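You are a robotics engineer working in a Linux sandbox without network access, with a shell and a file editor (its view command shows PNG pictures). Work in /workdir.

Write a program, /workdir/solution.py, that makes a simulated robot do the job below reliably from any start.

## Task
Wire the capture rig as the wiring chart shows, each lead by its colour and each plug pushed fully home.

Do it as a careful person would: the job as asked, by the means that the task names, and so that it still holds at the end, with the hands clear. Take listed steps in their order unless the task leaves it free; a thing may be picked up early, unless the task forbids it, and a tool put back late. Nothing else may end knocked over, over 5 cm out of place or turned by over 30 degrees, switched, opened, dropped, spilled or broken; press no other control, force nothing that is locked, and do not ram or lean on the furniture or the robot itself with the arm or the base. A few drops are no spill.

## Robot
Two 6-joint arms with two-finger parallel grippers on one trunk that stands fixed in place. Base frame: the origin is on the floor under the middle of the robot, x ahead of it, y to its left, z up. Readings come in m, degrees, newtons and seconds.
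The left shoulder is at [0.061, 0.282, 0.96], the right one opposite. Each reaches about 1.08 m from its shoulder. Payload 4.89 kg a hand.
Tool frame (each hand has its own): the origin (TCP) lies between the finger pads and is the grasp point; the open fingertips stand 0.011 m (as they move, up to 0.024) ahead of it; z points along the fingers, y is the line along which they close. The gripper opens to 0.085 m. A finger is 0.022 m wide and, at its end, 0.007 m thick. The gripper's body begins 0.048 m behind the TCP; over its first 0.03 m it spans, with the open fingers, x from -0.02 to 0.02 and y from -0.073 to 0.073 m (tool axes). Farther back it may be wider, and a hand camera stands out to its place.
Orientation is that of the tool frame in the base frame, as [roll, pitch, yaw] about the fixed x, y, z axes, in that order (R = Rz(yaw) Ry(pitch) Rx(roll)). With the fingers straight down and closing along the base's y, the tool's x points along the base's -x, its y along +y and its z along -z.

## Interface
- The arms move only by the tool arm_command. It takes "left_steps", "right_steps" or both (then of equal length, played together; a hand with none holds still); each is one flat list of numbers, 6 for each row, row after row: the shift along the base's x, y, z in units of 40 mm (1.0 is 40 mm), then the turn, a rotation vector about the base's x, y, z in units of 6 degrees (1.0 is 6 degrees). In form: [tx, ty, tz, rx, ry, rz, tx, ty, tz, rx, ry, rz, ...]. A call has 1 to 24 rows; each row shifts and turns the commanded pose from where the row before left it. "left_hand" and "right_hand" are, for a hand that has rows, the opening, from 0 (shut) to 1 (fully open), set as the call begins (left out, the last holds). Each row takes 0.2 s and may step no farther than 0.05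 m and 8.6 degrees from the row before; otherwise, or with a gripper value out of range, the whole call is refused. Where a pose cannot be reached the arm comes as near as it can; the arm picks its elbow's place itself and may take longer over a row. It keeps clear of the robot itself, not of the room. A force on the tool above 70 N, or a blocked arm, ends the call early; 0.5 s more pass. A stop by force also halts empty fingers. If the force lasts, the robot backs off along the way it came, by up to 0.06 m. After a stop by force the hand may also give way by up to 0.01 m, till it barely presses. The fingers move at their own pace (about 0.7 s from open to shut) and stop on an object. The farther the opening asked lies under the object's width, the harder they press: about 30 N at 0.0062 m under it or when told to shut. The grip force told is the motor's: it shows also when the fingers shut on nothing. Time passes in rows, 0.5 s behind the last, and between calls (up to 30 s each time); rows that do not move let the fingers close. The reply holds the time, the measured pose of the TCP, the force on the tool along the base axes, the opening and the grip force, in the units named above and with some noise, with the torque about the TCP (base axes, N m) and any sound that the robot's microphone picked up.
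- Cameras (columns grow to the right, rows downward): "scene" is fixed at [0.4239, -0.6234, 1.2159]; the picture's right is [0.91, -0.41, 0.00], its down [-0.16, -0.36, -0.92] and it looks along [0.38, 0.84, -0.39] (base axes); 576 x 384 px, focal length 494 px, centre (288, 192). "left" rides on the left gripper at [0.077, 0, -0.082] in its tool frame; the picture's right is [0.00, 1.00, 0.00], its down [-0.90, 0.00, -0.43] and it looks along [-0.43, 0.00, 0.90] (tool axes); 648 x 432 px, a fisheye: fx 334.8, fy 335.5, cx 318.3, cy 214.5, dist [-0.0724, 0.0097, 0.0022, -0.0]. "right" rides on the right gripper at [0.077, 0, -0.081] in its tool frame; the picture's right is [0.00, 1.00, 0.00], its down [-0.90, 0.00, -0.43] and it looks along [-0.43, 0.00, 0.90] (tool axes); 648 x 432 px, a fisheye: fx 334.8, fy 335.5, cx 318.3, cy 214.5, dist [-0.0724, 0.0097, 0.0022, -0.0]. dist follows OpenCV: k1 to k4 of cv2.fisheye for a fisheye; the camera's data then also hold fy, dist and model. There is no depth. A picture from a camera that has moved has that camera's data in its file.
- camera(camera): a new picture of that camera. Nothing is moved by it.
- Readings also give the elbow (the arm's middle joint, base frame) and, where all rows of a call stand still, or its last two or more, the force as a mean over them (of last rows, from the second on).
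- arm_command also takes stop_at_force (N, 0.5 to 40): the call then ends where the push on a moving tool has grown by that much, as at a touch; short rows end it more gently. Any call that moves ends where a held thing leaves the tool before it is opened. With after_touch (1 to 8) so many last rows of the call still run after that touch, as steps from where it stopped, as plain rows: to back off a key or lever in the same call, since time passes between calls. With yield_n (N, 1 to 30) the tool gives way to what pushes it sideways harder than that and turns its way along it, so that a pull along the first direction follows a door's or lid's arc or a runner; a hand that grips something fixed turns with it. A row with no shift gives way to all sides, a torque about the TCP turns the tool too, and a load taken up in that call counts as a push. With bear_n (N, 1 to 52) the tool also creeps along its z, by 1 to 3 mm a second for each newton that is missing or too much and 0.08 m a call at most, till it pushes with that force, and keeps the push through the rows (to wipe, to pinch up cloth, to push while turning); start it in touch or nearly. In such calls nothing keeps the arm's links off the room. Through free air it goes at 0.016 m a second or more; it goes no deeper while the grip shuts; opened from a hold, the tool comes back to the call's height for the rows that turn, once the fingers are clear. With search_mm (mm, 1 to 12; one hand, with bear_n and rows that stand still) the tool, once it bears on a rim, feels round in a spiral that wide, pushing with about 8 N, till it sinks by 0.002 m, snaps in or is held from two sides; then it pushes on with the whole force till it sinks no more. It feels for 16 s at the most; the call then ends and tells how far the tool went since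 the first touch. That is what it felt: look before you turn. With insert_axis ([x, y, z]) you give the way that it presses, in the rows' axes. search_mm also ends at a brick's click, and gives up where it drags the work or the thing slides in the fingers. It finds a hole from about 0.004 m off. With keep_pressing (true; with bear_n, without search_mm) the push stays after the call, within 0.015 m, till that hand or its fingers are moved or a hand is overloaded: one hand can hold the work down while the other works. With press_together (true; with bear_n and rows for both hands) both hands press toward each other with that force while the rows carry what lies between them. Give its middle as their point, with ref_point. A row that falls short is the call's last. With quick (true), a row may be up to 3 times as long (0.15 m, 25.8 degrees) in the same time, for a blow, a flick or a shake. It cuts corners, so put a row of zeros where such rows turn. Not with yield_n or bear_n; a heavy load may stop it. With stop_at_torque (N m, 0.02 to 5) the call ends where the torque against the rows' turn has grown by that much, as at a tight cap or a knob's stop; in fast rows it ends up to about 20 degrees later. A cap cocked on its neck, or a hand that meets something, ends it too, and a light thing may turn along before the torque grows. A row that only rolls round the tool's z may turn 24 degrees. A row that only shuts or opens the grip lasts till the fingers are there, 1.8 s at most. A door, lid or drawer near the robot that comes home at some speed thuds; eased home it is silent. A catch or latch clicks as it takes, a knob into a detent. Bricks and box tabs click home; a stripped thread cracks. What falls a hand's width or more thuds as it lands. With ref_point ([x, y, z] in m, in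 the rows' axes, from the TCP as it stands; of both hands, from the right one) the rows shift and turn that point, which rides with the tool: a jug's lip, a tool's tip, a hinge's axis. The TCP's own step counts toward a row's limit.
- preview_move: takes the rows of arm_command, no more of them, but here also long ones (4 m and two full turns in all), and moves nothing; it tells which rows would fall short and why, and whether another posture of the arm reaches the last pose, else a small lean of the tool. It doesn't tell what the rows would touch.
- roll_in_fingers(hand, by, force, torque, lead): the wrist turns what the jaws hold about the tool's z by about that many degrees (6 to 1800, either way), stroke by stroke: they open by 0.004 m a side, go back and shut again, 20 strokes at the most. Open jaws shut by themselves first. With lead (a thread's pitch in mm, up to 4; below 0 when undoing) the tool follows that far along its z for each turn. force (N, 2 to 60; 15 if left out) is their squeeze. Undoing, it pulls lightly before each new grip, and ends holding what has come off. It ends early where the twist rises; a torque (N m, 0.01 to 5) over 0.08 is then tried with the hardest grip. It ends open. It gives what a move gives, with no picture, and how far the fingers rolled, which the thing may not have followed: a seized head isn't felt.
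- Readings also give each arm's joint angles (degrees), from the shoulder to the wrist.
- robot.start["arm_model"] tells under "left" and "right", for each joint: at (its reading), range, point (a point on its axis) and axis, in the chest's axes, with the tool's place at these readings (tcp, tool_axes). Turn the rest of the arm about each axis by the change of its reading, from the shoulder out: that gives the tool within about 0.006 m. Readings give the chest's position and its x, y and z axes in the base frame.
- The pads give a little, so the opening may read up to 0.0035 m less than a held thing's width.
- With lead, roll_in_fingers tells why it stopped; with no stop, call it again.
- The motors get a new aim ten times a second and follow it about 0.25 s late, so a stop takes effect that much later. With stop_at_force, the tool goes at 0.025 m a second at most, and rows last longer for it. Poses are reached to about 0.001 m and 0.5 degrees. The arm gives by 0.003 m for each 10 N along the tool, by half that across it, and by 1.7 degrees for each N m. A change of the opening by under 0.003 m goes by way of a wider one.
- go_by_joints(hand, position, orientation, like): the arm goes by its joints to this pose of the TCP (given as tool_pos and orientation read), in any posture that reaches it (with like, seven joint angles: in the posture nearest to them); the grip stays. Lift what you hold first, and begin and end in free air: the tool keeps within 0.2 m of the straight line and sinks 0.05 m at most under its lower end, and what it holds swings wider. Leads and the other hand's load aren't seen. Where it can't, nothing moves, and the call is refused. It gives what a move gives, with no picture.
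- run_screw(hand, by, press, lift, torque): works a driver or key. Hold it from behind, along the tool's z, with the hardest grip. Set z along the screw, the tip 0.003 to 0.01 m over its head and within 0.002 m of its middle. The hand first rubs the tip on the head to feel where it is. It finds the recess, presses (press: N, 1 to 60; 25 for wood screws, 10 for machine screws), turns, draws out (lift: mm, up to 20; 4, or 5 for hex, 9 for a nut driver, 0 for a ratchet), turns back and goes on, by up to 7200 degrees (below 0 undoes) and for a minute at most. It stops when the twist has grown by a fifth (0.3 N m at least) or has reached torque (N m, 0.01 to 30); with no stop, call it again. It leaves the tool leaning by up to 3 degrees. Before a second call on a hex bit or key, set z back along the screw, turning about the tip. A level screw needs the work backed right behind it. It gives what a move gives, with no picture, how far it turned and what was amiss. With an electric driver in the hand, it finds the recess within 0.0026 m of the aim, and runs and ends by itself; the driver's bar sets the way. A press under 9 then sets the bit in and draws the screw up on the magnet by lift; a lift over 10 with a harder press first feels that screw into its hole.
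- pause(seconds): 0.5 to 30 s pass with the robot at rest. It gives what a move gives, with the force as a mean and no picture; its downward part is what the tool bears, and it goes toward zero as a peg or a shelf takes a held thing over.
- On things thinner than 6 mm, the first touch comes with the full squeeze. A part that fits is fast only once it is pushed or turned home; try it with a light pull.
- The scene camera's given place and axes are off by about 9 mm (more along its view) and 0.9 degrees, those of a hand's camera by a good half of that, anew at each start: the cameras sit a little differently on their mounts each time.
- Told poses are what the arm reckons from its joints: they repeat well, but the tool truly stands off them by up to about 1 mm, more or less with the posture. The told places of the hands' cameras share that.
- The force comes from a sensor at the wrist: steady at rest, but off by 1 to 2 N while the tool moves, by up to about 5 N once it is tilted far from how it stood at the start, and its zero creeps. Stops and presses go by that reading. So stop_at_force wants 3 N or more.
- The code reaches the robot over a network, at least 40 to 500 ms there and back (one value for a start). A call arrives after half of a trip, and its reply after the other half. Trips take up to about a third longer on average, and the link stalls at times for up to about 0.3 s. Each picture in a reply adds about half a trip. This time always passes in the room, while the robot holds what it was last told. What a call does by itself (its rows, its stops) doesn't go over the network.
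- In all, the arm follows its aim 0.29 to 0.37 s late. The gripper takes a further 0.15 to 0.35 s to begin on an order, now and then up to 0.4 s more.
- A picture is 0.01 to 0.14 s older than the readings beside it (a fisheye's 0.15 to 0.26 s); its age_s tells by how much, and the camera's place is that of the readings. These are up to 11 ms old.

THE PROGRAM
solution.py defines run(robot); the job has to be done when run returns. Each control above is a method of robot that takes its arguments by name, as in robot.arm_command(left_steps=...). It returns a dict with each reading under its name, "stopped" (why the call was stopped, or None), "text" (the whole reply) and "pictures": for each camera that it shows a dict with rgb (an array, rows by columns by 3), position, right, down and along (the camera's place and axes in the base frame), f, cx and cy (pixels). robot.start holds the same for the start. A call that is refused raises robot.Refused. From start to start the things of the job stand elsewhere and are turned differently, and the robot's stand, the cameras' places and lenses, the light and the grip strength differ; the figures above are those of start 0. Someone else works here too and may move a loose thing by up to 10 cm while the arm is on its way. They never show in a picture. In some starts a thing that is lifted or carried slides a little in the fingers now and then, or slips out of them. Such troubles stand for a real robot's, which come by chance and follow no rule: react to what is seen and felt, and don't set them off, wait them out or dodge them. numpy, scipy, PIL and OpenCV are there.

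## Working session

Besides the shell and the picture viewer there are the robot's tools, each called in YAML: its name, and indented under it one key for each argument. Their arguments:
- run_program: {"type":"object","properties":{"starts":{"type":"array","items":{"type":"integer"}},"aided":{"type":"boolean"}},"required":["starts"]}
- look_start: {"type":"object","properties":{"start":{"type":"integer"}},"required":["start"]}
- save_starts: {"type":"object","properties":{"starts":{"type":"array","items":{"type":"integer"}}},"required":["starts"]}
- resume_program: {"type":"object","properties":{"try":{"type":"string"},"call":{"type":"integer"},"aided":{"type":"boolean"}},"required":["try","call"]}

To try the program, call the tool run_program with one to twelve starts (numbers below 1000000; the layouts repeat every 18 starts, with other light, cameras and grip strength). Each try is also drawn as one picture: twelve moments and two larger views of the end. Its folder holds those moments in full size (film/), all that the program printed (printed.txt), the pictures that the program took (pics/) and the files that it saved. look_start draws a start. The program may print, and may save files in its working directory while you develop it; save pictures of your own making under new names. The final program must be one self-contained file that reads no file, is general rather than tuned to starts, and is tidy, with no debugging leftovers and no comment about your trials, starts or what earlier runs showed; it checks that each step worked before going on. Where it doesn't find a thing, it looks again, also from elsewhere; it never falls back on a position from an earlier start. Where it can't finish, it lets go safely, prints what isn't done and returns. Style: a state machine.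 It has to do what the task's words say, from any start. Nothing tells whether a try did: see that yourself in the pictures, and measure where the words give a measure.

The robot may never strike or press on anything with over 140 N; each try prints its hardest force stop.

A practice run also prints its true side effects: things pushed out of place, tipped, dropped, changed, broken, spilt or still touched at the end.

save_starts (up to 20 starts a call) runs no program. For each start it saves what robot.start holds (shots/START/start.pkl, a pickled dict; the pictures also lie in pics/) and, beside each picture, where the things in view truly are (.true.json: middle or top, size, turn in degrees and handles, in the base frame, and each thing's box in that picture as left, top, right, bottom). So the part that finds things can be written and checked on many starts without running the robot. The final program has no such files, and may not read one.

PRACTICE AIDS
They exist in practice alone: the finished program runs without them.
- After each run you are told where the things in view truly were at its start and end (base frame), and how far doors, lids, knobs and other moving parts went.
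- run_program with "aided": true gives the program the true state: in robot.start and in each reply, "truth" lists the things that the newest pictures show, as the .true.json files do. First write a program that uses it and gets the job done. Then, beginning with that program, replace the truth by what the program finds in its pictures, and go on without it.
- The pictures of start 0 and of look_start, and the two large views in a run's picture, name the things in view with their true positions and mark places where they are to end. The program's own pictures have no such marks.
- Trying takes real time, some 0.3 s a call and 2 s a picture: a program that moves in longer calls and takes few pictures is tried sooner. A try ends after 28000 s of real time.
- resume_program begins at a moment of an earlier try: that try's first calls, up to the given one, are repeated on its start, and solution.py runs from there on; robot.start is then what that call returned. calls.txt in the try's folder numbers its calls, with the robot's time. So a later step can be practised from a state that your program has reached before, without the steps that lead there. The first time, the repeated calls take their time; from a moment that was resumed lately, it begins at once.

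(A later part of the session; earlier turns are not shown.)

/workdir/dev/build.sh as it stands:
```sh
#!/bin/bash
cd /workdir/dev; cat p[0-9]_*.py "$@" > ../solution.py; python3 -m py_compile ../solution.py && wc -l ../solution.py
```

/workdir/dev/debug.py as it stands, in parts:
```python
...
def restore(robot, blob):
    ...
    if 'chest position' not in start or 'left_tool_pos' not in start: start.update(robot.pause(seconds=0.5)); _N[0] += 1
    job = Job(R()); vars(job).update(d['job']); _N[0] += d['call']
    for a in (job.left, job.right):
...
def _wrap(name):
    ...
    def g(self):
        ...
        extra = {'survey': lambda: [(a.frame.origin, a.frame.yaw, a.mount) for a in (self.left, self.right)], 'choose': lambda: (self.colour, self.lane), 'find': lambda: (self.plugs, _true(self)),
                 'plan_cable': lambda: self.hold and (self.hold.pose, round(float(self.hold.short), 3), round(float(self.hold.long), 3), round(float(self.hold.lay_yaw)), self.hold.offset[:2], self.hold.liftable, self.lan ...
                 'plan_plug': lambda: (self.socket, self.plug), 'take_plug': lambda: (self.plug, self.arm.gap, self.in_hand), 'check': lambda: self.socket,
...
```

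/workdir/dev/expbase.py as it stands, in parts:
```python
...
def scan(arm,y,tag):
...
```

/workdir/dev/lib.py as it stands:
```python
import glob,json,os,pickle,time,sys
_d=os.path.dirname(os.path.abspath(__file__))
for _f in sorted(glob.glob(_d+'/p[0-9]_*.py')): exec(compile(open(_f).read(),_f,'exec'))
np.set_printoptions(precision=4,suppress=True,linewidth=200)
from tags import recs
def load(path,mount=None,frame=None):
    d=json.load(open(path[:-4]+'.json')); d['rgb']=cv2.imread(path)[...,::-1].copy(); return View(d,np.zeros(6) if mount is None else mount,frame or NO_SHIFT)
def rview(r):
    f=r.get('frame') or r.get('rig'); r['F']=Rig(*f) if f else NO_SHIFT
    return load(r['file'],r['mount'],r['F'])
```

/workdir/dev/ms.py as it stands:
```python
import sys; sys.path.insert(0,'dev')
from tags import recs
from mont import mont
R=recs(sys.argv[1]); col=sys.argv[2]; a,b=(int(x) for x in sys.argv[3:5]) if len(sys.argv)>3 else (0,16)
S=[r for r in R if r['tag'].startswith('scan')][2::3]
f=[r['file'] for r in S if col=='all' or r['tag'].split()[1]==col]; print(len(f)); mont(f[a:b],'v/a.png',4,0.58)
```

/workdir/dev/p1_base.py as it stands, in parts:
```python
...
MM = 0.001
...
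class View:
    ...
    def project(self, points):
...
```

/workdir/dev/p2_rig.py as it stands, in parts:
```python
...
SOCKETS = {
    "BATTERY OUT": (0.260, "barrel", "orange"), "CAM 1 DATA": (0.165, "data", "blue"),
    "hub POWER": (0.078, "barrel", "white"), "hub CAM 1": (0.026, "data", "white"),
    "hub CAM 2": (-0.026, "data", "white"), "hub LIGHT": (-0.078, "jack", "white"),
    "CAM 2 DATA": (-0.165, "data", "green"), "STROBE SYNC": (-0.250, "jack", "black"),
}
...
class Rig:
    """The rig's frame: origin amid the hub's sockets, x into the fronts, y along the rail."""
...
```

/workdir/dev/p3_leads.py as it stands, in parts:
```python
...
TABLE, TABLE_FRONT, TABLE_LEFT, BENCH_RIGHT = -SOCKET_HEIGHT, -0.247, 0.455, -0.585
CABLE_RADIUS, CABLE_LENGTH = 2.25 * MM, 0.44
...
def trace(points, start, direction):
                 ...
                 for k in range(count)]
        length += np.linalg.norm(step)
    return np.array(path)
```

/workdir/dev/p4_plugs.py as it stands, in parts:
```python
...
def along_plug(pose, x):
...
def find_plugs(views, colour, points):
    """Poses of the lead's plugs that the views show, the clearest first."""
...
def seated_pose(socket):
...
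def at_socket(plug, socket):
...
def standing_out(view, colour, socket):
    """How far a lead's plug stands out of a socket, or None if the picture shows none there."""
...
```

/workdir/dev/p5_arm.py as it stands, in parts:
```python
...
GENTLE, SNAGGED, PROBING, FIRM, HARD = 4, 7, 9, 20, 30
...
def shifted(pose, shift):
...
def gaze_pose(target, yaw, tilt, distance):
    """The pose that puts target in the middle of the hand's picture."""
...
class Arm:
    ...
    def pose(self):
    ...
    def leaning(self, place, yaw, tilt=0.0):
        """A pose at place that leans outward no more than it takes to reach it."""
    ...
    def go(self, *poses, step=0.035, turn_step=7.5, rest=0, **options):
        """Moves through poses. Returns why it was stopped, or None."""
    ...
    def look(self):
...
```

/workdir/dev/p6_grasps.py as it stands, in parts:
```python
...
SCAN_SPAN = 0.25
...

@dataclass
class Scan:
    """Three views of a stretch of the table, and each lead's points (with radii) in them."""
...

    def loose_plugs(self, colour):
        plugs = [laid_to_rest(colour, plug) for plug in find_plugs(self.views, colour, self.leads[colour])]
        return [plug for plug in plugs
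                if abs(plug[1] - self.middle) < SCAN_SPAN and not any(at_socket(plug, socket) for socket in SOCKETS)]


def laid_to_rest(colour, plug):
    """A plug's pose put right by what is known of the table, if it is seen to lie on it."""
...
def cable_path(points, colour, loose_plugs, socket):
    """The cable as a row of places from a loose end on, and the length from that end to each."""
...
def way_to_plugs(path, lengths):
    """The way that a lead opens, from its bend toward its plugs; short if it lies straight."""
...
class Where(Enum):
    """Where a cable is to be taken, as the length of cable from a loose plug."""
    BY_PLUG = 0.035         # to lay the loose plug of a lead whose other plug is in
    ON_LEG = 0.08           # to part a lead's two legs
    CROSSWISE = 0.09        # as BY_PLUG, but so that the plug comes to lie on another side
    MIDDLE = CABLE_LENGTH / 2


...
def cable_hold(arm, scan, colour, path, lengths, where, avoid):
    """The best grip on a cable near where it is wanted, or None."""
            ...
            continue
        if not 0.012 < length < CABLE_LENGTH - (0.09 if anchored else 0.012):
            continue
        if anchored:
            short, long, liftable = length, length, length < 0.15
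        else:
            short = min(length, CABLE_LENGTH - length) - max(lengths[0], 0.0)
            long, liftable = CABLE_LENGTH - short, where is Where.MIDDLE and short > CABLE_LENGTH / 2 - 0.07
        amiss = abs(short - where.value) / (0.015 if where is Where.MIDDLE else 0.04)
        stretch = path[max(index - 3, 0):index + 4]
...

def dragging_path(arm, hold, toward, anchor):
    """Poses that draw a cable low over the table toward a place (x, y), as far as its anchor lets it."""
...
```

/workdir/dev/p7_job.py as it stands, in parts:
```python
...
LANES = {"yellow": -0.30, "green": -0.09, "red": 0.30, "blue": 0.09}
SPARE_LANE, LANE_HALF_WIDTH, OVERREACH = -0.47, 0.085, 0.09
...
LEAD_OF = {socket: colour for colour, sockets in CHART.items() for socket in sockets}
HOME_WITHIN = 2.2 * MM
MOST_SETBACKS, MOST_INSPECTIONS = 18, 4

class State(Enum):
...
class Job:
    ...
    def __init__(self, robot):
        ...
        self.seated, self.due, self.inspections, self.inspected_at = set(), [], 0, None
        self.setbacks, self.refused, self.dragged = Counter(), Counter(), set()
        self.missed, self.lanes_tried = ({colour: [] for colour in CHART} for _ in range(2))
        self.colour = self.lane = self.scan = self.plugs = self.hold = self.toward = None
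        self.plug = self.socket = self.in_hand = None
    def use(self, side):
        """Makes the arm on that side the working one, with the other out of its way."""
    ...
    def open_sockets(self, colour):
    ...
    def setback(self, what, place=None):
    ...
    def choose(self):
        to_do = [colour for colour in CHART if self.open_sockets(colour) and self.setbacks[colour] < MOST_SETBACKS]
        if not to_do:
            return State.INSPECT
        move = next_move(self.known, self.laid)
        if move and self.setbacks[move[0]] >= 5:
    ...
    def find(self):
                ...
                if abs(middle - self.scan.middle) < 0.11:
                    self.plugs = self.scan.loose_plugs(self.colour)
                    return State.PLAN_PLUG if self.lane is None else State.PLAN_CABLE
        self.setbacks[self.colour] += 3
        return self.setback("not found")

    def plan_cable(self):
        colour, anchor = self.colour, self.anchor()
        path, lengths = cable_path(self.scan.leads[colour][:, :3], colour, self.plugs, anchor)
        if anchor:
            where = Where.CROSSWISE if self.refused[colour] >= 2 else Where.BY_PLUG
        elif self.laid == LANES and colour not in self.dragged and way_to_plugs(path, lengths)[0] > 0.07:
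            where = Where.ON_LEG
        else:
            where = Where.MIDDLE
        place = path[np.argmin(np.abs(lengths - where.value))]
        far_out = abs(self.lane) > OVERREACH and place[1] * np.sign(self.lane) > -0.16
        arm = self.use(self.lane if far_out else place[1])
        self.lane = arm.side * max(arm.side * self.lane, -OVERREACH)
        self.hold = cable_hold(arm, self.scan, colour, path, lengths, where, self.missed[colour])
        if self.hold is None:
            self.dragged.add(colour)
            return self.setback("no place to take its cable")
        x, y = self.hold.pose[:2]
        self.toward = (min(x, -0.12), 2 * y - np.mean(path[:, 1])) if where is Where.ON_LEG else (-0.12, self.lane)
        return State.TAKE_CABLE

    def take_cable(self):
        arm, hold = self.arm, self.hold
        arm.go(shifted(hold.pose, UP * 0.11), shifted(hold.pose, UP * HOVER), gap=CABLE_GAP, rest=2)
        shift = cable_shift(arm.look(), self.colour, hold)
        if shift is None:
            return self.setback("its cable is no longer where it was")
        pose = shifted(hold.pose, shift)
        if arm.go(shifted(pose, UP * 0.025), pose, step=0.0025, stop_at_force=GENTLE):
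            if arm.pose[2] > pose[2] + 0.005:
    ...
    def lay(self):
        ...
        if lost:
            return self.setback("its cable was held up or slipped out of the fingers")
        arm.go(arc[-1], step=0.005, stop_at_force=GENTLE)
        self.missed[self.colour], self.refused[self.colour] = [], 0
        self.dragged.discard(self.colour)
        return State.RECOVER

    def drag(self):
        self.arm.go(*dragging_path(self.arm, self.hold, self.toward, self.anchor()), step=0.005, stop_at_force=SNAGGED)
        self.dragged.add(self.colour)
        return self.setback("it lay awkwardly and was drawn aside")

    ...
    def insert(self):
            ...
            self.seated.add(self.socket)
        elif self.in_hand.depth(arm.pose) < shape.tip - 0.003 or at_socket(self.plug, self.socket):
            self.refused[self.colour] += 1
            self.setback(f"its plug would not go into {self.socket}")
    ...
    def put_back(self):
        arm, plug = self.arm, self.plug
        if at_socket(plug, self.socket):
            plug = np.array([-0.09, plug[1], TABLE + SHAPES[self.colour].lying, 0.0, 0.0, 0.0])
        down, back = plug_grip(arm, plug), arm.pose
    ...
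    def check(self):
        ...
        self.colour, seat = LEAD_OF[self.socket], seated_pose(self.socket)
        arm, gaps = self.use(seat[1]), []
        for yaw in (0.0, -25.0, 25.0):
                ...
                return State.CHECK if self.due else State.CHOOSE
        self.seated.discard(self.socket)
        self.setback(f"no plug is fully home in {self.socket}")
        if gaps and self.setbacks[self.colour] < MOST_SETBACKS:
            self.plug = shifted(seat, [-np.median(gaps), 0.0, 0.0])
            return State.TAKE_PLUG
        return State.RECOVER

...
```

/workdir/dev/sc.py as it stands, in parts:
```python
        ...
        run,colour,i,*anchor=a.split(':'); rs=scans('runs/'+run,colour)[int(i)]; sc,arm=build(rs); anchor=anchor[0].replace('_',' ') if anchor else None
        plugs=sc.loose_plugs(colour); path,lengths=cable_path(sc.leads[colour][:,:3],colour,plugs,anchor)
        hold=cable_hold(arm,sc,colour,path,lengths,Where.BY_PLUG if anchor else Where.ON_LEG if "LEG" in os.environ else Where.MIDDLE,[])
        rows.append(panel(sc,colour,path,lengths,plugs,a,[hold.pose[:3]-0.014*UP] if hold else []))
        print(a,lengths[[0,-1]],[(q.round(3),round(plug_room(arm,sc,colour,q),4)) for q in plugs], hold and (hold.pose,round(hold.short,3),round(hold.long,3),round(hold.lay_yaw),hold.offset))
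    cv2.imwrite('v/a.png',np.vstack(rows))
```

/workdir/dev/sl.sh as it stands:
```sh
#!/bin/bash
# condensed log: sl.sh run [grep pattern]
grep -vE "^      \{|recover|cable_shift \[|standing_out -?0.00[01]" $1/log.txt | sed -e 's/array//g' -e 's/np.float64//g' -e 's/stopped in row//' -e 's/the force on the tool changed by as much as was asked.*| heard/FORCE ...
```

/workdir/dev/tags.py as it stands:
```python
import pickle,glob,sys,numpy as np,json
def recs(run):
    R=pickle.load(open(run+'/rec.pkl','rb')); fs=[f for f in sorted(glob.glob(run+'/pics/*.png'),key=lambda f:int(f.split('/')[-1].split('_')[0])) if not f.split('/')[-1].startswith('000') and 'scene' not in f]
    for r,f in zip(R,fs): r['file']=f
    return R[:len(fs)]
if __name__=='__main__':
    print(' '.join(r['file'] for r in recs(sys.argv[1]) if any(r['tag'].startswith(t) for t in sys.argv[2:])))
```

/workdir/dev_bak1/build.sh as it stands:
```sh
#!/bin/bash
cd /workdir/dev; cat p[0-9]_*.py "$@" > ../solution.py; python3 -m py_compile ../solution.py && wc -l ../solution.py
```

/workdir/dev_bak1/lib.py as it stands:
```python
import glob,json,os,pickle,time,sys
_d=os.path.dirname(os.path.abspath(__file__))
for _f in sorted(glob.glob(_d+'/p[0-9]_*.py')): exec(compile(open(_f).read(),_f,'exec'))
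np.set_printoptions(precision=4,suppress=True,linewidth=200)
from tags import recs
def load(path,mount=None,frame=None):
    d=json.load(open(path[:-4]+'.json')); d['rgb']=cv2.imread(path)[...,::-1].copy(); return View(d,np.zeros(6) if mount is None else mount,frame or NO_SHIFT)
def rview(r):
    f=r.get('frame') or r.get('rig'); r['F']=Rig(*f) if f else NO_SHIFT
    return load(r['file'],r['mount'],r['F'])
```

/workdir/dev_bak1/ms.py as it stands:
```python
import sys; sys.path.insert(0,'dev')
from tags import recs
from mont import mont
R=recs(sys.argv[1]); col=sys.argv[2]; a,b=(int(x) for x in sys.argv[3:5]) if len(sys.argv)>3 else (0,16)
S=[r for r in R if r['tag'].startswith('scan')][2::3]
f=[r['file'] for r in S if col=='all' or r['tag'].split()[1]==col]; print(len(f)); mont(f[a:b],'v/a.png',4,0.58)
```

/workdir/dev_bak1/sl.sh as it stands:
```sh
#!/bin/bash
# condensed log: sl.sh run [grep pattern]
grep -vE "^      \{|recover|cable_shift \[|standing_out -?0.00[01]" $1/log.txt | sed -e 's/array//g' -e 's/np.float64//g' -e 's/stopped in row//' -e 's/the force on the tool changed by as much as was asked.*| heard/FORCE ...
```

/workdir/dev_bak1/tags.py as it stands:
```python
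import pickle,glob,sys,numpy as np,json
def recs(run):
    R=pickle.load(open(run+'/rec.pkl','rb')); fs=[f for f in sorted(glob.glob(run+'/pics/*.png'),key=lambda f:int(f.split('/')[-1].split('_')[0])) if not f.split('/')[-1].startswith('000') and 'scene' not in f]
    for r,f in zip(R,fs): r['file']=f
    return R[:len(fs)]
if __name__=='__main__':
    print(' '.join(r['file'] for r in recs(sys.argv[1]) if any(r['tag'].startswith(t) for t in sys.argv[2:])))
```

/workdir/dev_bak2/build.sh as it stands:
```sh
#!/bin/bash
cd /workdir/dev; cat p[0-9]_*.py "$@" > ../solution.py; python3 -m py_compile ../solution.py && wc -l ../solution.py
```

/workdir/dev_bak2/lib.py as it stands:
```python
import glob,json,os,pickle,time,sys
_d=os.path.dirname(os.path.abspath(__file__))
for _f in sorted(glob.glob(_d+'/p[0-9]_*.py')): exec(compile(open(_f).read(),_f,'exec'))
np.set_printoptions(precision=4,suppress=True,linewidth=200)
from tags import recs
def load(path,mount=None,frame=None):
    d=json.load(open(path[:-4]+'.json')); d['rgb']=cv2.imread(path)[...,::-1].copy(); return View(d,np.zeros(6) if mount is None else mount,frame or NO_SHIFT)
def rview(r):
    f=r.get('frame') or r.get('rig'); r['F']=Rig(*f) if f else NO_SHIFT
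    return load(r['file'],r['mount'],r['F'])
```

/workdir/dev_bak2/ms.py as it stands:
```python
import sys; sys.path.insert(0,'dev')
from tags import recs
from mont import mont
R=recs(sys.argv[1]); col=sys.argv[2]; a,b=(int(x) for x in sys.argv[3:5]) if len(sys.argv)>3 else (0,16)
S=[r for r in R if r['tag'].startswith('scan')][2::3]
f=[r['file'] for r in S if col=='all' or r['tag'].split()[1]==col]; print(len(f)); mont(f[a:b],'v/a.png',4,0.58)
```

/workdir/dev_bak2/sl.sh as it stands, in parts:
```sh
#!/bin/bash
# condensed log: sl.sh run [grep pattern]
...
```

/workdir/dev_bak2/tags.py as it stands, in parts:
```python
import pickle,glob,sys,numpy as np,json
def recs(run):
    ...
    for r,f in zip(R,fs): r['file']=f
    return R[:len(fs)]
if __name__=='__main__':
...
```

View /workdir/v/a.png

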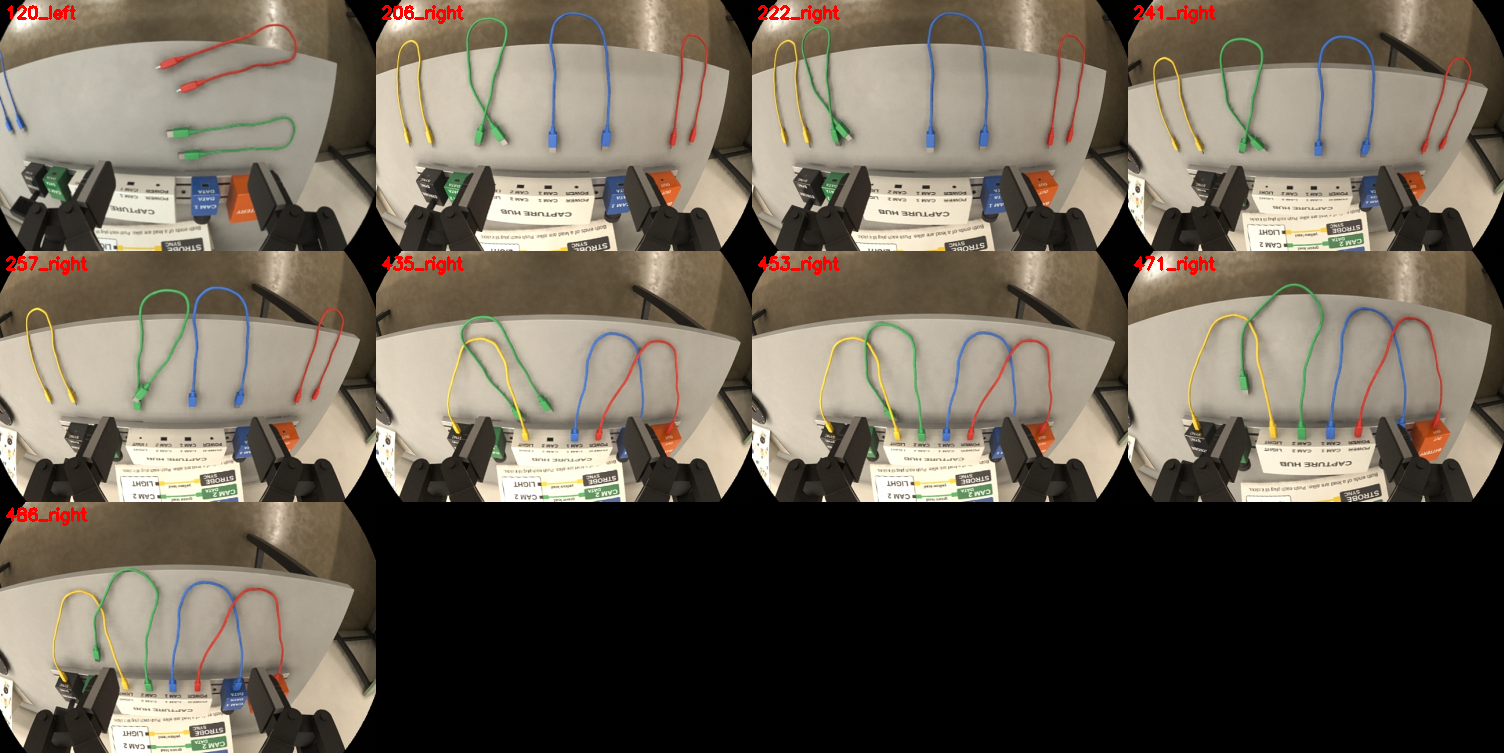

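```bash
cd /workdir && python3 - <<'EOF'
def sub(path, old, new):
    s=open(path).read(); assert s.count(old)==1, (path, old, s.count(old))
    open(path,'w').write(s.replace(old,new))
def between(path,a,b,new):
    s=open(path).read(); i=s.index(a); j=s.index(b,i); open(path,'w').write(s[:i]+new+s[j:])
P='dev/p6_grasps.py'
sub(P,'''    def loose_plugs(self, colour):
        plugs = [laid_to_rest(colour, plug) for plug in find_plugs(self.views, colour, self.leads[colour])]
        return [plug for plug in plugs
                if abs(plug[1] - self.middle) < SCAN_SPAN and not any(at_socket(plug, socket) for socket in SOCKETS)]
''','''    def plugs(self, colour):
        return [laid_to_rest(colour, plug) for plug in find_plugs(self.views, colour, self.leads[colour])
                if abs(plug[1] - self.middle) < SCAN_SPAN]

    def covers(self, places):
        """Whether a raised cable passes over any of these places."""
        over = np.vstack(list(self.leads.values()))[:, None, :3] - places
        return np.sum((np.linalg.norm(over[..., :2], axis=-1) < 0.006) & (over[..., 2] > 0.012)) > 3
''')
sub(P,'''    ON_LEG = 0.08           # to part a lead's two legs
''','''    ON_LEG = 0.07           # to part a lead's two legs
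''')
sub(P,'''        if not 0.012 < length < CABLE_LENGTH - (0.09 if anchored else 0.012):
            continue
        if anchored:
            short, long, liftable = length, length, length < 0.15
        else:
            short = min(length, CABLE_LENGTH - length) - max(lengths[0], 0.0)
            long, liftable = CABLE_LENGTH - short, where is Where.MIDDLE and short > CABLE_LENGTH / 2 - 0.07
''','''        if not 0.012 < length < CABLE_LENGTH - 0.09:
            continue
        if where is Where.MIDDLE:
            short = min(length, CABLE_LENGTH - length) - max(lengths[0], 0.0)
            long, liftable = CABLE_LENGTH - short, short > CABLE_LENGTH / 2 - 0.07
        else:
            short, long, liftable = length, length, anchored and length < 0.15 and not scan.covers(path[:index])
''')
between(P,'def dragging_path','@dataclass\nclass PlugInHand','''def dragging_path(arm, hold, over, anchor):
    """Poses that take a cable to the place over, as far as its anchor lets it, and set it down there."""
    start, target = arm.pose, np.array([over[0], np.clip(over[1], BENCH_RIGHT + 0.08, TABLE_LEFT - 0.06), TABLE + 0.04])
    if anchor:
        root = along_plug(seated_pose(anchor), -0.045)
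        target = root + (target - root) * min(1.0, 0.8 * (CABLE_LENGTH - hold.long) / np.linalg.norm(target - root))
    high = max(start[2], over[2])
    return [arm.leaning(place, start[3]) for place in (np.r_[start[:2], high], np.r_[target[:2], high], target)]


''')
P='dev/p7_job.py'
sub(P,'HOME_WITHIN = 2.2 * MM\nMOST_SETBACKS, MOST_INSPECTIONS = 18, 4','HOME_WITHIN = 1.2 * MM\nMOST_SETBACKS, MOST_INSPECTIONS, MOST_SECONDS = 30, 4, 3600')
sub(P,'''        self.setbacks, self.refused, self.dragged = Counter(), Counter(), set()
''','''        self.setbacks, self.refused, self.dragged, self.pushed_again = Counter(), Counter(), Counter(), Counter()
''')
sub(P,'self.hold = self.toward = None','self.hold = self.drag_to = None')
sub(P,'''        if not to_do:
            return State.INSPECT
''','''        if not to_do or self.arm.readings["clock"] > MOST_SECONDS:
            return State.INSPECT
''')
sub(P,'''                    self.plugs = self.scan.loose_plugs(self.colour)
                    return State.PLAN_PLUG if self.lane is None else State.PLAN_CABLE
''','''                    plugs = self.scan.plugs(self.colour)
                    self.plugs = [plug for plug in plugs if not any(at_socket(plug, socket) for socket in SOCKETS)]
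                    self.due = [socket for socket in self.open_sockets(self.colour)
                                if any(at_socket(plug, socket) for plug in plugs)]
                    return State.CHECK if self.due else State.PLAN_PLUG if self.lane is None else State.PLAN_CABLE
''')
between(P,'    def plan_cable(self):','    def take_cable(self):','''    def plan_cable(self):
        colour, anchor, side = self.colour, self.anchor(), (-1) ** self.dragged[self.colour]
        path, lengths = cable_path(self.scan.leads[colour][:, :3], colour, self.plugs, anchor)
        if anchor:
            where = Where.CROSSWISE if self.refused[colour] >= 2 else Where.BY_PLUG
        elif self.laid == LANES and self.dragged[colour] < 2 and way_to_plugs(path, lengths)[0] > 0.07:
            where = Where.ON_LEG
            if np.diff(np.interp([0.15, CABLE_LENGTH - 0.15], lengths, path[:, 1]))[0] * side > 0:
                path, lengths = path[::-1], CABLE_LENGTH - lengths[::-1]
        else:
            where = Where.MIDDLE
        place = path[np.argmin(np.abs(lengths - where.value))]
        far_out = abs(self.lane) > OVERREACH and place[1] * np.sign(self.lane) > -0.16
        arm = self.use(self.lane if far_out else place[1])
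        self.lane = arm.side * max(arm.side * self.lane, -OVERREACH)
        self.hold = cable_hold(arm, self.scan, colour, path, lengths, where, self.missed[colour])
        if self.hold is None:
            self.dragged[colour] += 1
            return self.setback("no place to take its cable")
        x, y = self.hold.pose[:2]
        if where is Where.ON_LEG:
            self.drag_to = (min(x, -0.14), y + 0.08 * side, 0.10)
        elif anchor and self.scan.covers(path[lengths < self.hold.long]):
            self.drag_to = (x - 0.11, y, TABLE + 0.04)
        else:
            self.drag_to = (-0.12, y + np.copysign(0.10, self.lane - y), 0.025)
        return State.TAKE_CABLE

''')
sub(P,'        self.dragged.discard(self.colour)\n','        self.dragged[self.colour] = 0\n')
sub(P,'''self.toward, self.anchor()), step=0.005, stop_at_force=SNAGGED)
        self.dragged.add(self.colour)
''','''self.drag_to, self.anchor()), step=0.005, stop_at_force=SNAGGED)
        self.dragged[self.colour] += 1
''')
sub(P,'''shape.tip - 0.003 or at_socket(self.plug, self.socket):
''','''shape.tip - 0.003 or self.pushed_again[self.socket] >= 2:
''')
sub(P,'''        arm, plug = self.arm, self.plug
        if at_socket(plug, self.socket):
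''','''        arm, plug, self.pushed_again[self.socket] = self.arm, self.plug, 0
        if at_socket(plug, self.socket):
''')
between(P,'''        arm, gaps = self.use(seat[1]), []''','''        self.seated.discard(self.socket)''','''        arm, gaps, needed = self.use(seat[1]), [], 1 if self.socket in self.seated else 2
        for yaw in (0.0, -25.0, 25.0):
            arm.go(gaze_pose(along_plug(seat, -0.025), yaw * arm.side, 6.0, 0.21), rest=2)
            gaps += [gap for gap in [standing_out(arm.look(), self.colour, self.socket)] if gap is not None]
            if len(gaps) >= needed and max(gaps) < HOME_WITHIN / 2:
                break
        if len(gaps) >= needed and np.median(gaps) < HOME_WITHIN:
            self.seated.add(self.socket)
            self.missed[self.colour], self.refused[self.colour] = [], 0
            return State.CHECK if self.due else State.CHOOSE
''')
sub(P,'''            self.plug = shifted(seat, [-np.median(gaps), 0.0, 0.0])
''','''            self.plug = shifted(seat, [-np.median(gaps), 0.0, 0.0])
            self.pushed_again[self.socket] += 1
''')
sub('dev/sc.py','plugs=sc.loose_plugs(colour)','plugs=[q for q in sc.plugs(colour) if not any(at_socket(q,s) for s in SOCKETS)]')
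sub('dev/sc.py','round(hold.lay_yaw),hold.offset))','round(hold.lay_yaw),hold.liftable))')
sub('dev/debug.py',"vars(job).update(d['job']);","vars(job).update({k: v for k, v in d['job'].items() if k != 'dragged'});")
sub('dev/debug.py',"self.hold.liftable, self.lane)","self.hold.liftable, self.lane, np.array(self.drag_to))")
EOF
dev/build.sh debug.py; python3 dev/sc.py 015_start74:red:7:BATTERY_OUT 015_start74:red:8:BATTERY_OUT 015_start74:red:9:BATTERY_OUT 013_start64:red:2:BATTERY_OUT 013_start64:red:3:BATTERY_OUT | sed 's/array//g;s/np.float64//g;s/  */ /g'; dev/sl.sh runs/015_start80 "find|plan_" 100 | sed -n 12,20p;  dev/sl.sh runs/013_start76 "find" 60 | tail -8;  dev/sl.sh runs/015_start74 "choose|inspect" 80 | tail -12
```

```text
1502 ../solution.py
015_start74:red:7:BATTERY_OUT [0.0032 0.44 ] [] (([ -0.1495, 0.2807, -0.0194, -25.3848, 0. , 0. ]), (0.109), (0.109), 0, False)
015_start74:red:8:BATTERY_OUT [0. 0.4569] [(([ -0.002, 0.291, -0.044, 22.867, -14.441, -19.934]), -0.0214)] (([ -0.15 , 0.2763, 0.0064, -24.4932, 0. , 0. ]), (0.128), (0.128), 0, True)
015_start74:red:9:BATTERY_OUT [0. 0.4811] [(([ -0.002, 0.294, -0.044, 32.568, -10.438, -13.245]), -0.0282)] (([-0.1472, 0.2421, 0.0123, 26.8026, 0. , 0. ]), (0.134), (0.134), 0, True)
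013_start64:red:2:BATTERY_OUT [0. 0.4529] [(([ -0.055, 0.167, -0.044, -24.844, 0. , -2.379]), -0.0085)] (([ -0.1211, 0.1979, -0.0282, -27.6457, 0. , 0. ]), (0.032), (0.032), 0, True)
013_start64:red:3:BATTERY_OUT [0. 0.4711] [(([ -0.107, 0.034, -0.044, -50.315, -9.991, -0.024]), -0.0091)] (([ -0.1524, 0.0895, -0.0201, -50.465 , 0. , 0. ]), (0.032), (0.032), 0, True)
[133-133 t=294 cpu=0.1] plan_cable right -> TAKE_CABLE (([ -0.314 , -0.389 , -0.0407, -86.0505, 0. ,
[146-152 t=347 cpu=1.6] find right -> PLAN_CABLE ([([-0.049 , -0.494 , -0.044 , 11.3055, 0. , -8.370
[152-152 t=347 cpu=0.1] plan_cable right -> TAKE_CABLE (([ -0.2931, -0.5548, -0.0398, -48.599 , 0. ,
[163-169 t=395 cpu=1.8] find right -> PLAN_PLUG ([([-0.0774, -0.0596, -0.043 , 29.7867, 0. , -1.9612
[169-169 t=395 cpu=0.0] plan_plug right -> PLAN_CABLE (None, None)
[169-169 t=395 cpu=0.1] plan_cable right -> TAKE_CABLE (([-0.186 , -0.1118, -0.0282, 10.0628, 0. , 0
[178-184 t=426 cpu=1.3] find right -> PLAN_PLUG ([([-0.0853, -0.1287, -0.043 , 36.2014, 0. , -3.0857
[184-184 t=426 cpu=0.0] plan_plug right -> PLAN_CABLE (None, None)
[184-184 t=426 cpu=0.1] plan_cable right -> TAKE_CABLE (([ -0.3027, -0.1907, -0.0394, -83.256 , 0. ,
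[240-247 t=580 cpu=1.9] find left -> PLAN_PLUG ([([-0.0289, 
[254-260 t=612 cpu=1.6] find left -> PLAN_PLUG ([([-0.0268, 
[272-278 t=684 cpu=1.4] find left -> PLAN_PLUG ([([-0.0613, 
[290-296 t=757 cpu=1.1] find left -> PLAN_PLUG ([([ -0.0768,
[307-313 t=829 cpu=1.4] find left -> PLAN_PLUG ([([-0.0668, 
[325-331 t=902 cpu=1.1] find left -> PLAN_PLUG ([([-0.0638, 
[343-349 t=975 cpu=1.1] find left -> PLAN_PLUG ([([-0.0775, 
[362-368 t=1022 cpu=1.1] find left -> PLAN_PLUG ([([-0.0878,
[333-333 t=717 cpu=0.0] choose left -> FIND ('red', None)
[345-345 t=743 cpu=0.0] choose left -> FIND ('red', None)
[358-358 t=769 cpu=0.0] choose left -> FIND ('red', None)
[373-373 t=806 cpu=0.0] choose left -> FIND ('red', None)
[389-389 t=853 cpu=0.0] choose left -> FIND ('red', None)
[404-404 t=888 cpu=0.0] choose left -> FIND ('red', None)
[421-421 t=931 cpu=0.0] choose left -> FIND ('red', None)
[431-431 t=948 cpu=0.0] choose left -> FIND ('red', None)
[450-450 t=991 cpu=0.0] choose left -> INSPECT ('red', None)
[450-450 t=991 cpu=0.0] inspect left -> CHECK 
[471-471 t=1020 cpu=0.0] choose right -> INSPECT ('yellow', None)
[471-471 t=1020 cpu=0.0] inspect right -> FINISH 
```

View /workdir/v/a.png

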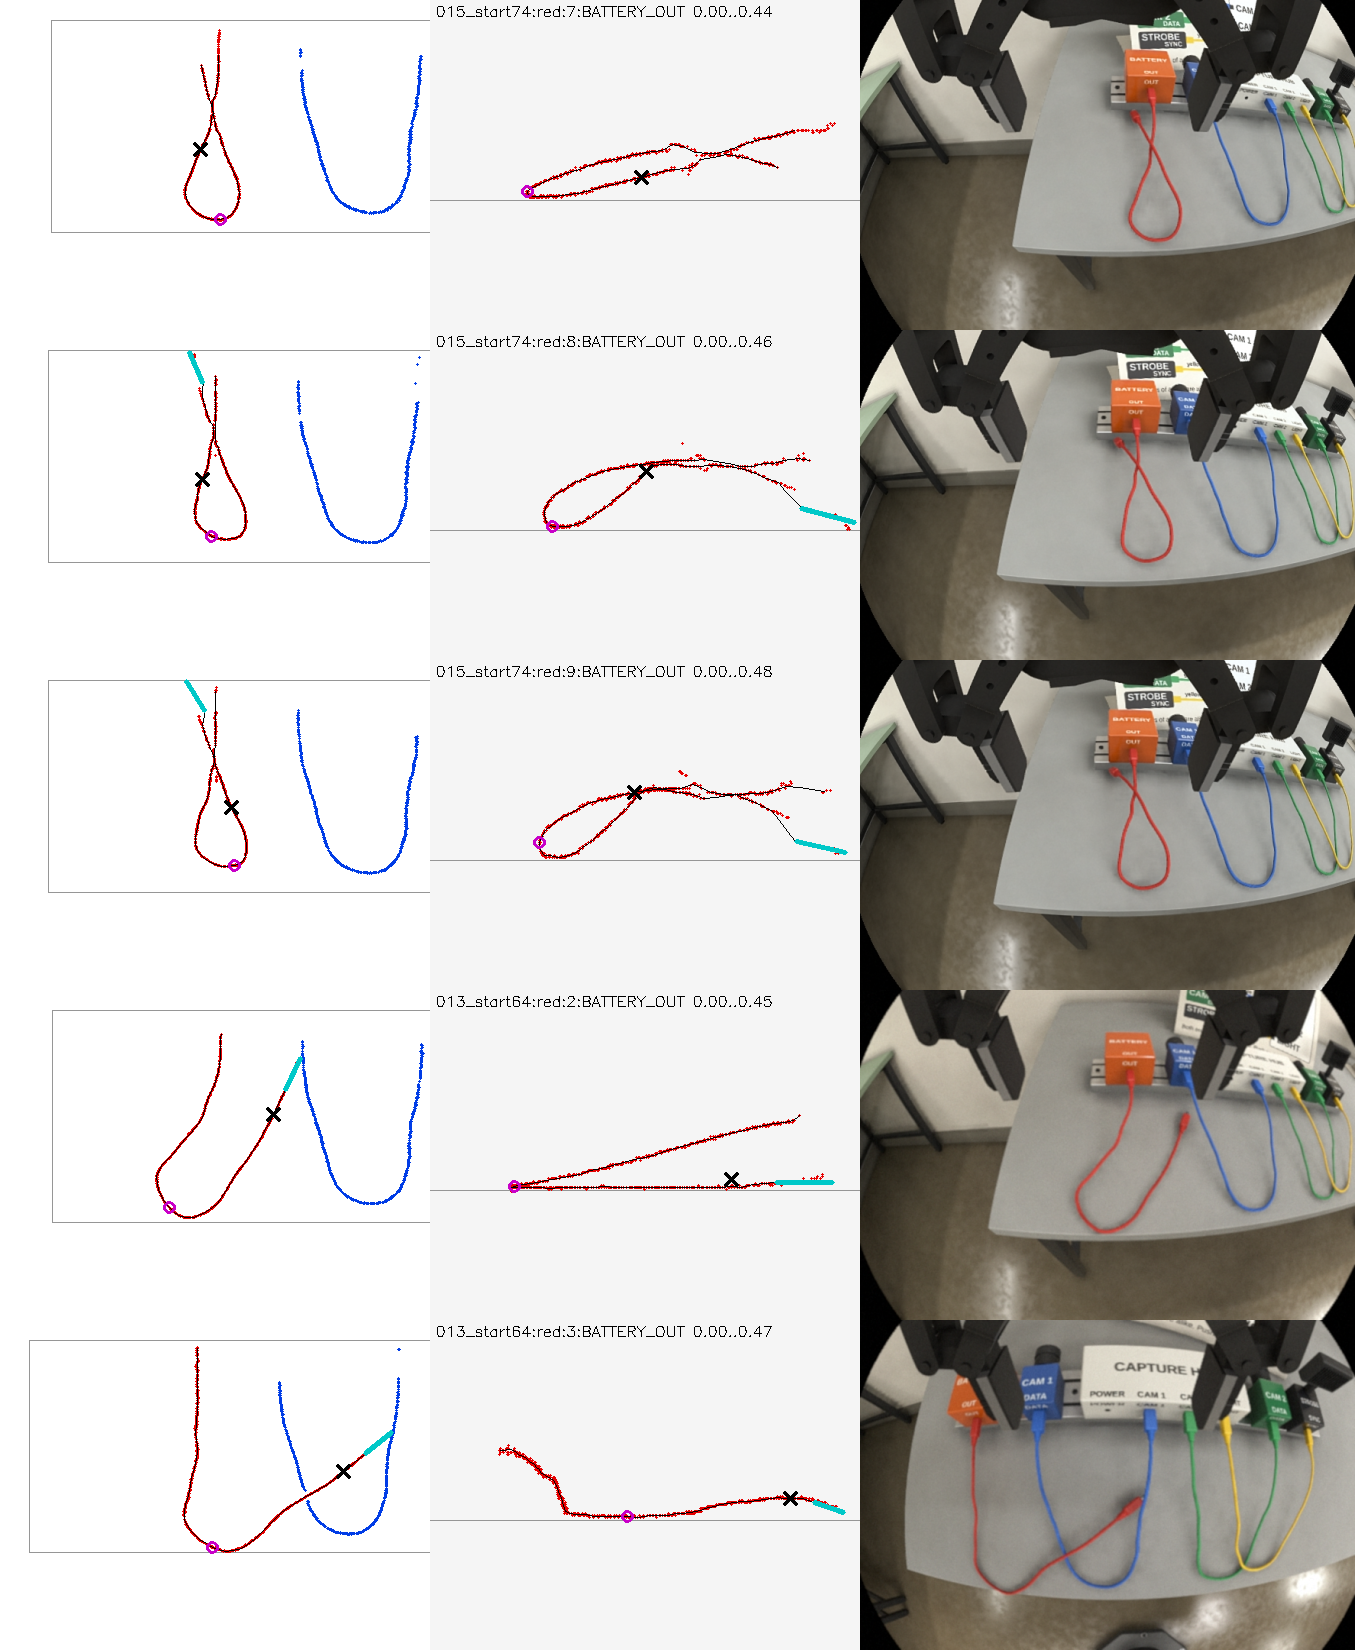

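```bash
cd /workdir && python3 - <<'EOF'
def sub(path, old, new):
    s=open(path).read(); assert s.count(old)==1, (path, old, s.count(old))
    open(path,'w').write(s.replace(old,new))
sub('dev/p3_leads.py','''        length += np.linalg.norm(step)
    return np.array(path)
''','''        length += np.linalg.norm(step)
    return straight_through(np.array(path))


def straight_through(path):
    """Where a path meets itself, takes the loop the way round that makes it cross rather than swerve."""
    index = np.arange(len(path))
    gaps = np.linalg.norm(path[:, None, :2] - path[:, :2], axis=-1) + (index - index[:, None] < 16)
    first, second = np.unravel_index(gaps.argmin(), gaps.shape)
    if gaps[first, second] > 0.008 or first < 3 or second > len(path) - 4:
        return path

    def chords(way):
        return sum(np.linalg.norm(way[min(k + 6, len(way) - 1), :2] - way[max(k - 6, 0), :2]) for k in (first, second))

    return max(path, np.vstack([path[:first], path[first:second + 1][::-1], path[second + 1:]]), key=chords)
''')
sub('dev/p7_job.py','''            return self.setback("its cable was held up or slipped out of the fingers")
''','''            return self.setback("its cable was held up or slipped out of the fingers", hold.pose)
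''')
EOF
python3 dev/sc.py 015_start74:red:7:BATTERY_OUT 015_start74:red:8:BATTERY_OUT 015_start74:red:9:BATTERY_OUT 015_start74:red:10:BATTERY_OUT | sed 's/array//g;s/np.float64//g;s/  */ /g'
cat > dev/until.py <<'EOF'

def run(robot):
    job, state = restore(robot, _BLOB)
    first, n = job.colour, 0
    while state is not State.DONE and job.open_sockets(first) and job.setbacks[first] < 9:
        state = getattr(job, state.name.lower())()
EOF
python3 dev/mkresume.py runs/015_start80 163 until.py
```

```text
015_start74:red:7:BATTERY_OUT [-0.0002 0.44 ] [] (([-0.15 , 0.2537, -0.0025, 18.3117, 0. , 0. ]), (0.108), (0.108), 0, True)
015_start74:red:8:BATTERY_OUT [0. 0.4588] [(([ -0.002, 0.291, -0.044, 22.867, -14.441, -19.934]), -0.0214)] (([-0.1481, 0.2448, 0.0114, 26.8799, 0. , 0. ]), (0.127), (0.127), 0, True)
015_start74:red:9:BATTERY_OUT [0. 0.4811] [(([ -0.002, 0.294, -0.044, 32.568, -10.438, -13.245]), -0.0282)] (([-0.1472, 0.2421, 0.0123, 26.8026, 0. , 0. ]), (0.134), (0.134), 0, True)
015_start74:red:10:BATTERY_OUT [-0.0241 0.44 ] [] (([-0.1523, 0.2589, 0.0208, 5.0318, 0. , 0. ]), (0.101), (0.101), 0, True)
1528 ../solution.py
resume at 163 CHOOSE yellow
```

```bash
cd /workdir && cat > dev/until.py <<'EOF'

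def run(robot):
    job, state = restore(robot, _BLOB)
    state = getattr(job, state.name.lower())(); first = job.colour
    while state is not State.DONE and job.open_sockets(first) and job.setbacks[first] < 9:
        state = getattr(job, state.name.lower())()
EOF
python3 dev/mkresume.py runs/015_start80 163 until.py
```

```text
1528 ../solution.py
resume at 163 CHOOSE yellow
```

resume_program:
  try: "015_start80"
  call: 163

```text
start 80: the program ran to its end; ended at 568 s after 70 calls; force stops 0; side effects: none; picture: runs/016_start80/film.png
truly, at the start (base frame, m): red lead middle [0.576, 0.205, 0.741]; red plug middle [0.604, 0.067, 0.746], turned -159.0 degrees; red plug middle [0.643, 0.099, 0.746], turned -159.0 degrees; blue lead middle [0.688, -0.303, 0.743]; blue plug middle [0.609, -0.185, 0.747], turned 25.0 degrees; blue plug middle [0.659, -0.18, 0.747], turned 22.0 degrees; green lead middle [0.736, 0.227, 0.743]; green plug middle [0.726, 0.085, 0.747], turned -175.0 degrees; green plug middle [0.772, 0.105, 0.747], turned -175.0 degrees; yellow lead middle [0.753, -0.309, 0.744]; yellow plug middle [0.733, -0.159, 0.746], turned 2.0 degrees; yellow plug middle [0.771, -0.197, 0.746], turned 11.0 degrees
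truly, at the end (base frame, m): red lead middle [0.606, 0.282, 0.742]; red plug middle [0.739, 0.254, 0.746], turned -84.0 degrees; red plug middle [0.734, 0.314, 0.746], turned -90.0 degrees; blue lead middle [0.604, 0.045, 0.742]; blue plug middle [0.734, 0.097, 0.747], turned -91.0 degrees; blue plug middle [0.736, 0.0, 0.747], turned -91.0 degrees; green lead middle [0.672, -0.127, 0.765]; green plug middle [0.799, -0.2, 0.79], turned -90.0 degrees; green plug middle [0.8, -0.061, 0.79], turned -90.0 degrees; yellow lead middle [0.607, -0.317, 0.744]; yellow plug middle [0.742, -0.365, 0.746], turned 87.0 degrees; yellow plug middle [0.736, -0.278, 0.746], turned 92.0 degrees; wiring chart middle [1.115, -0.034, 0.873], turned -77.0 degrees
green lead: no plug lies ready to be taken; laying it anew
green lead: it lay awkwardly and was drawn aside
green lead: its plug would not go into CAM 2 DATA
```

```bash
cd /workdir; dev/sl.sh runs/016_start80 "." 220 | grep -v "scan\|cable_path\|choose"; python3 dev/ms.py runs/016_start80 green 0 12
```

```text
[163-169 t=395 cpu=2.0] find right -> PLAN_PLUG ([([-0.0776, -0.0596, -0.043 , 29.973 , 0. , -2.0855]), ([ -0.0722, -0.1117, -0.043 , -24.8287, 0. , -0.999 ])], [])
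 plug_room (-0.0032, ([-0.0776, -0.0596, -0.043 , 29.973 , 0. , -2.0855]))
 plug_room (-0.0015, ([ -0.0722, -0.1117, -0.043 , -24.8287, 0. , -0.999 ]))
 SETBACK green no plug lies ready to be taken; laying it anew
[169-169 t=395 cpu=0.0] plan_plug right -> PLAN_CABLE (None, None)
[169-169 t=395 cpu=0.1] plan_cable right -> TAKE_CABLE (([ -0.1747, -0.0688, -0.0282, -13.2192, 0. , 0. ]), 0.072, 0.072, -90, ([ 0. , -0.0746]), False, -0.09, ([-0.1747, 0.0112, 0.1 ]))
 call 172 stop: 20 (right hand): FORCE [ -0.174 -0.0684 -0.0258 -13.2002 -0.1 -0.2 ] gap 0.0127 F [0.5, -0.4, 0.5]
[169-174 t=407 cpu=0.1] take_cable right -> DRAG (([ -0.174 , -0.0684, -0.0246, -13.2002, -0.1 , -0.2 ]), 0.0035)
 SETBACK green it lay awkwardly and was drawn aside
[174-177 t=422 cpu=0.0] drag right -> RECOVER 
[179-185 t=434 cpu=2.0] find right -> PLAN_PLUG ([([ -0.0576, -0.0817, -0.043 , -28.8212, 0. , 0.5447]), ([ -0.0619, -0.0193, -0.043 , -10.8167, -7.5857, -4.2627])], [])
 plug_room (0.0127, ([ -0.0576, -0.0817, -0.043 , -28.8212, 0. , 0.5447]))
 plug_room (0.013, ([ -0.0619, -0.0193, -0.043 , -10.8167, -7.5857, -4.2627]))
[185-185 t=434 cpu=0.0] plan_plug right -> TAKE_PLUG ('CAM 2 DATA', ([ -0.0576, -0.0817, -0.043 , -28.8212, 0. , 0.5447]))
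[185-189 t=445 cpu=0.2] take_plug right -> CARRY (([ -0.0568, -0.0829, -0.043 , -29.0963, 0.0764, -0.1063]), 0.014, PlugInHand(tip=([-0.0299, -0. , 0.0249]), tilt=(9.923616793614437)))
[189-192 t=456 cpu=0.0] carry right -> INSERT 
 call 193 stop: 9 (right hand): FORCE [-0.0324 -0.1653 0.0193 0.2998 9.8 -0.2 ] gap 0.014 F [-1.0, 0.1, 0.4]
 call 194 stop: 4 (right hand): FORCE [-0.0323 -0.1651 0.0194 0.2998 9.8 -0.3 ] gap 0.014 F [-2.0, -0.8, -0.2]
 SETBACK green its plug would not go into CAM 2 DATA
[192-195 t=478 cpu=0.0] insert right -> PUT_BACK 
 call 198 stop: 21 (right hand): FORCE [ -0.0748 -0.0736 -0.0232 -29.0002 10.2 -0. ] gap 0.014 F [-0.1, 0.4, 0.5]
[195-198 t=491 cpu=0.0] put_back right -> RECOVER 
[200-206 t=502 cpu=1.7] find right -> PLAN_PLUG ([([-0.0629, -0.0269, -0.043 , -0.7489, 0. , -3.3386]), ([-0.0504, -0.0771, -0.043 , -7.0427, 0. , -1.2725])], [])
 plug_room (0.0151, ([-0.0629, -0.0269, -0.043 , -0.7489, 0. , -3.3386]))
 plug_room (0.0117, ([-0.0504, -0.0771, -0.043 , -7.0427, 0. , -1.2725]))
[206-206 t=502 cpu=0.0] plan_plug right -> TAKE_PLUG ('CAM 2 DATA', ([-0.0504, -0.0771, -0.043 , -7.0427, 0. , -1.2725]))
[206-210 t=513 cpu=0.1] take_plug right -> CARRY (([-0.0494, -0.0767, -0.043 , -6.7148, 0.0348, -0.3635]), 0.0151, PlugInHand(tip=([-0.0298, 0. , 0.0252]), tilt=(10.16520310566303)))
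[210-212 t=524 cpu=0.0] carry right -> INSERT 
 call 213 stop: 12 (right hand): FORCE [-0.0255 -0.165 0.019 0.1998 10. -0.3 ] gap 0.0149 F [1.3, 0.5, -1.3]
 call 214 stop: 9 (right hand): FORCE snap [-0.0196 -0.1646 0.0193 0.1998 9.5 -0.5 ] gap 0.0149 F [-0.4, -0.8, -0.1]
[212-216 t=533 cpu=0.0] insert right -> CHECK snap
 standing_out 0.0
[216-218 t=534 cpu=0.3] check right -> CHOOSE CAM 2 DATA
[218-224 t=542 cpu=1.4] find right -> PLAN_PLUG ([([-0.0609, -0.023 , -0.043 , 14.8111, 0. , 0.5792])], [])
 plug_room (0.0244, ([-0.0609, -0.023 , -0.043 , 14.8111, 0. , 0.5792]))
[224-224 t=542 cpu=0.0] plan_plug right -> TAKE_PLUG ('hub CAM 2', ([-0.0609, -0.023 , -0.043 , 14.8111, 0. , 0.5792]))
[224-228 t=553 cpu=0.2] take_plug right -> CARRY (([-0.0601, -0.0228, -0.043 , 14.7995, 0.0025, 0.1912]), 0.0149, PlugInHand(tip=([-0.0293, -0. , 0.0244]), tilt=(9.797504233282098)))
[228-229 t=560 cpu=0.0] carry right -> INSERT 
 call 230 stop: 10 (right hand): FORCE [-0.0273 -0.0262 0.0188 0.2998 10.2 -0.1 ] gap 0.0149 F [2.8, -0.7, -1.2]
 call 231 stop: 10 (right hand): FORCE snap [-0.0191 -0.0255 0.0187 0.1998 9.6 -0.3 ] gap 0.0149 F [-1.6, -0.6, -0.9]
[229-233 t=568 cpu=0.0] insert right -> CHECK snap
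4
```

View /workdir/v/a.png

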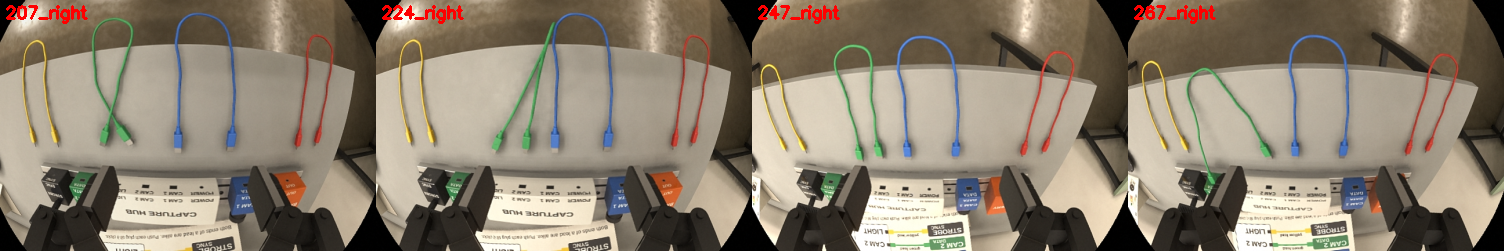

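```bash
cd /workdir && python3 - <<'EOF'
import sys; sys.path.insert(0,'dev')
from lib import *
by={}
for run in sorted(glob.glob('runs/01[235]_*')): by[int(run.split('start')[1])%18]=run
print(sorted(by))
tiles=[]
for k in sorted(by):
    R=recs(by[k]); S=[r for r in R if r['tag'].startswith('scan')]; r0=S[0]
    r=R[0]; v=load(r['file'],r0['mount'],Rig(*r0['frame']))
    u=v.project(np.array([0.12,0.03,0.05])); im=cv2.imread(r['file'])
    c=cv2.getRectSubPix(im,(330,220),tuple(map(float,u)))[::-1,::-1].copy(); cv2.putText(c,str(k),(3,16),0,.6,(0,0,255),2); tiles.append(c)
while len(tiles)%5: tiles.append(tiles[0]*0)
cv2.imwrite('v/a.png',np.vstack([np.hstack(tiles[i:i+5]) for i in range(0,len(tiles),5)]))
EOF
```

```text
[0, 1, 2, 3, 4, 5, 6, 7, 8, 9, 10, 11, 12, 13, 14, 15, 16, 17]
```

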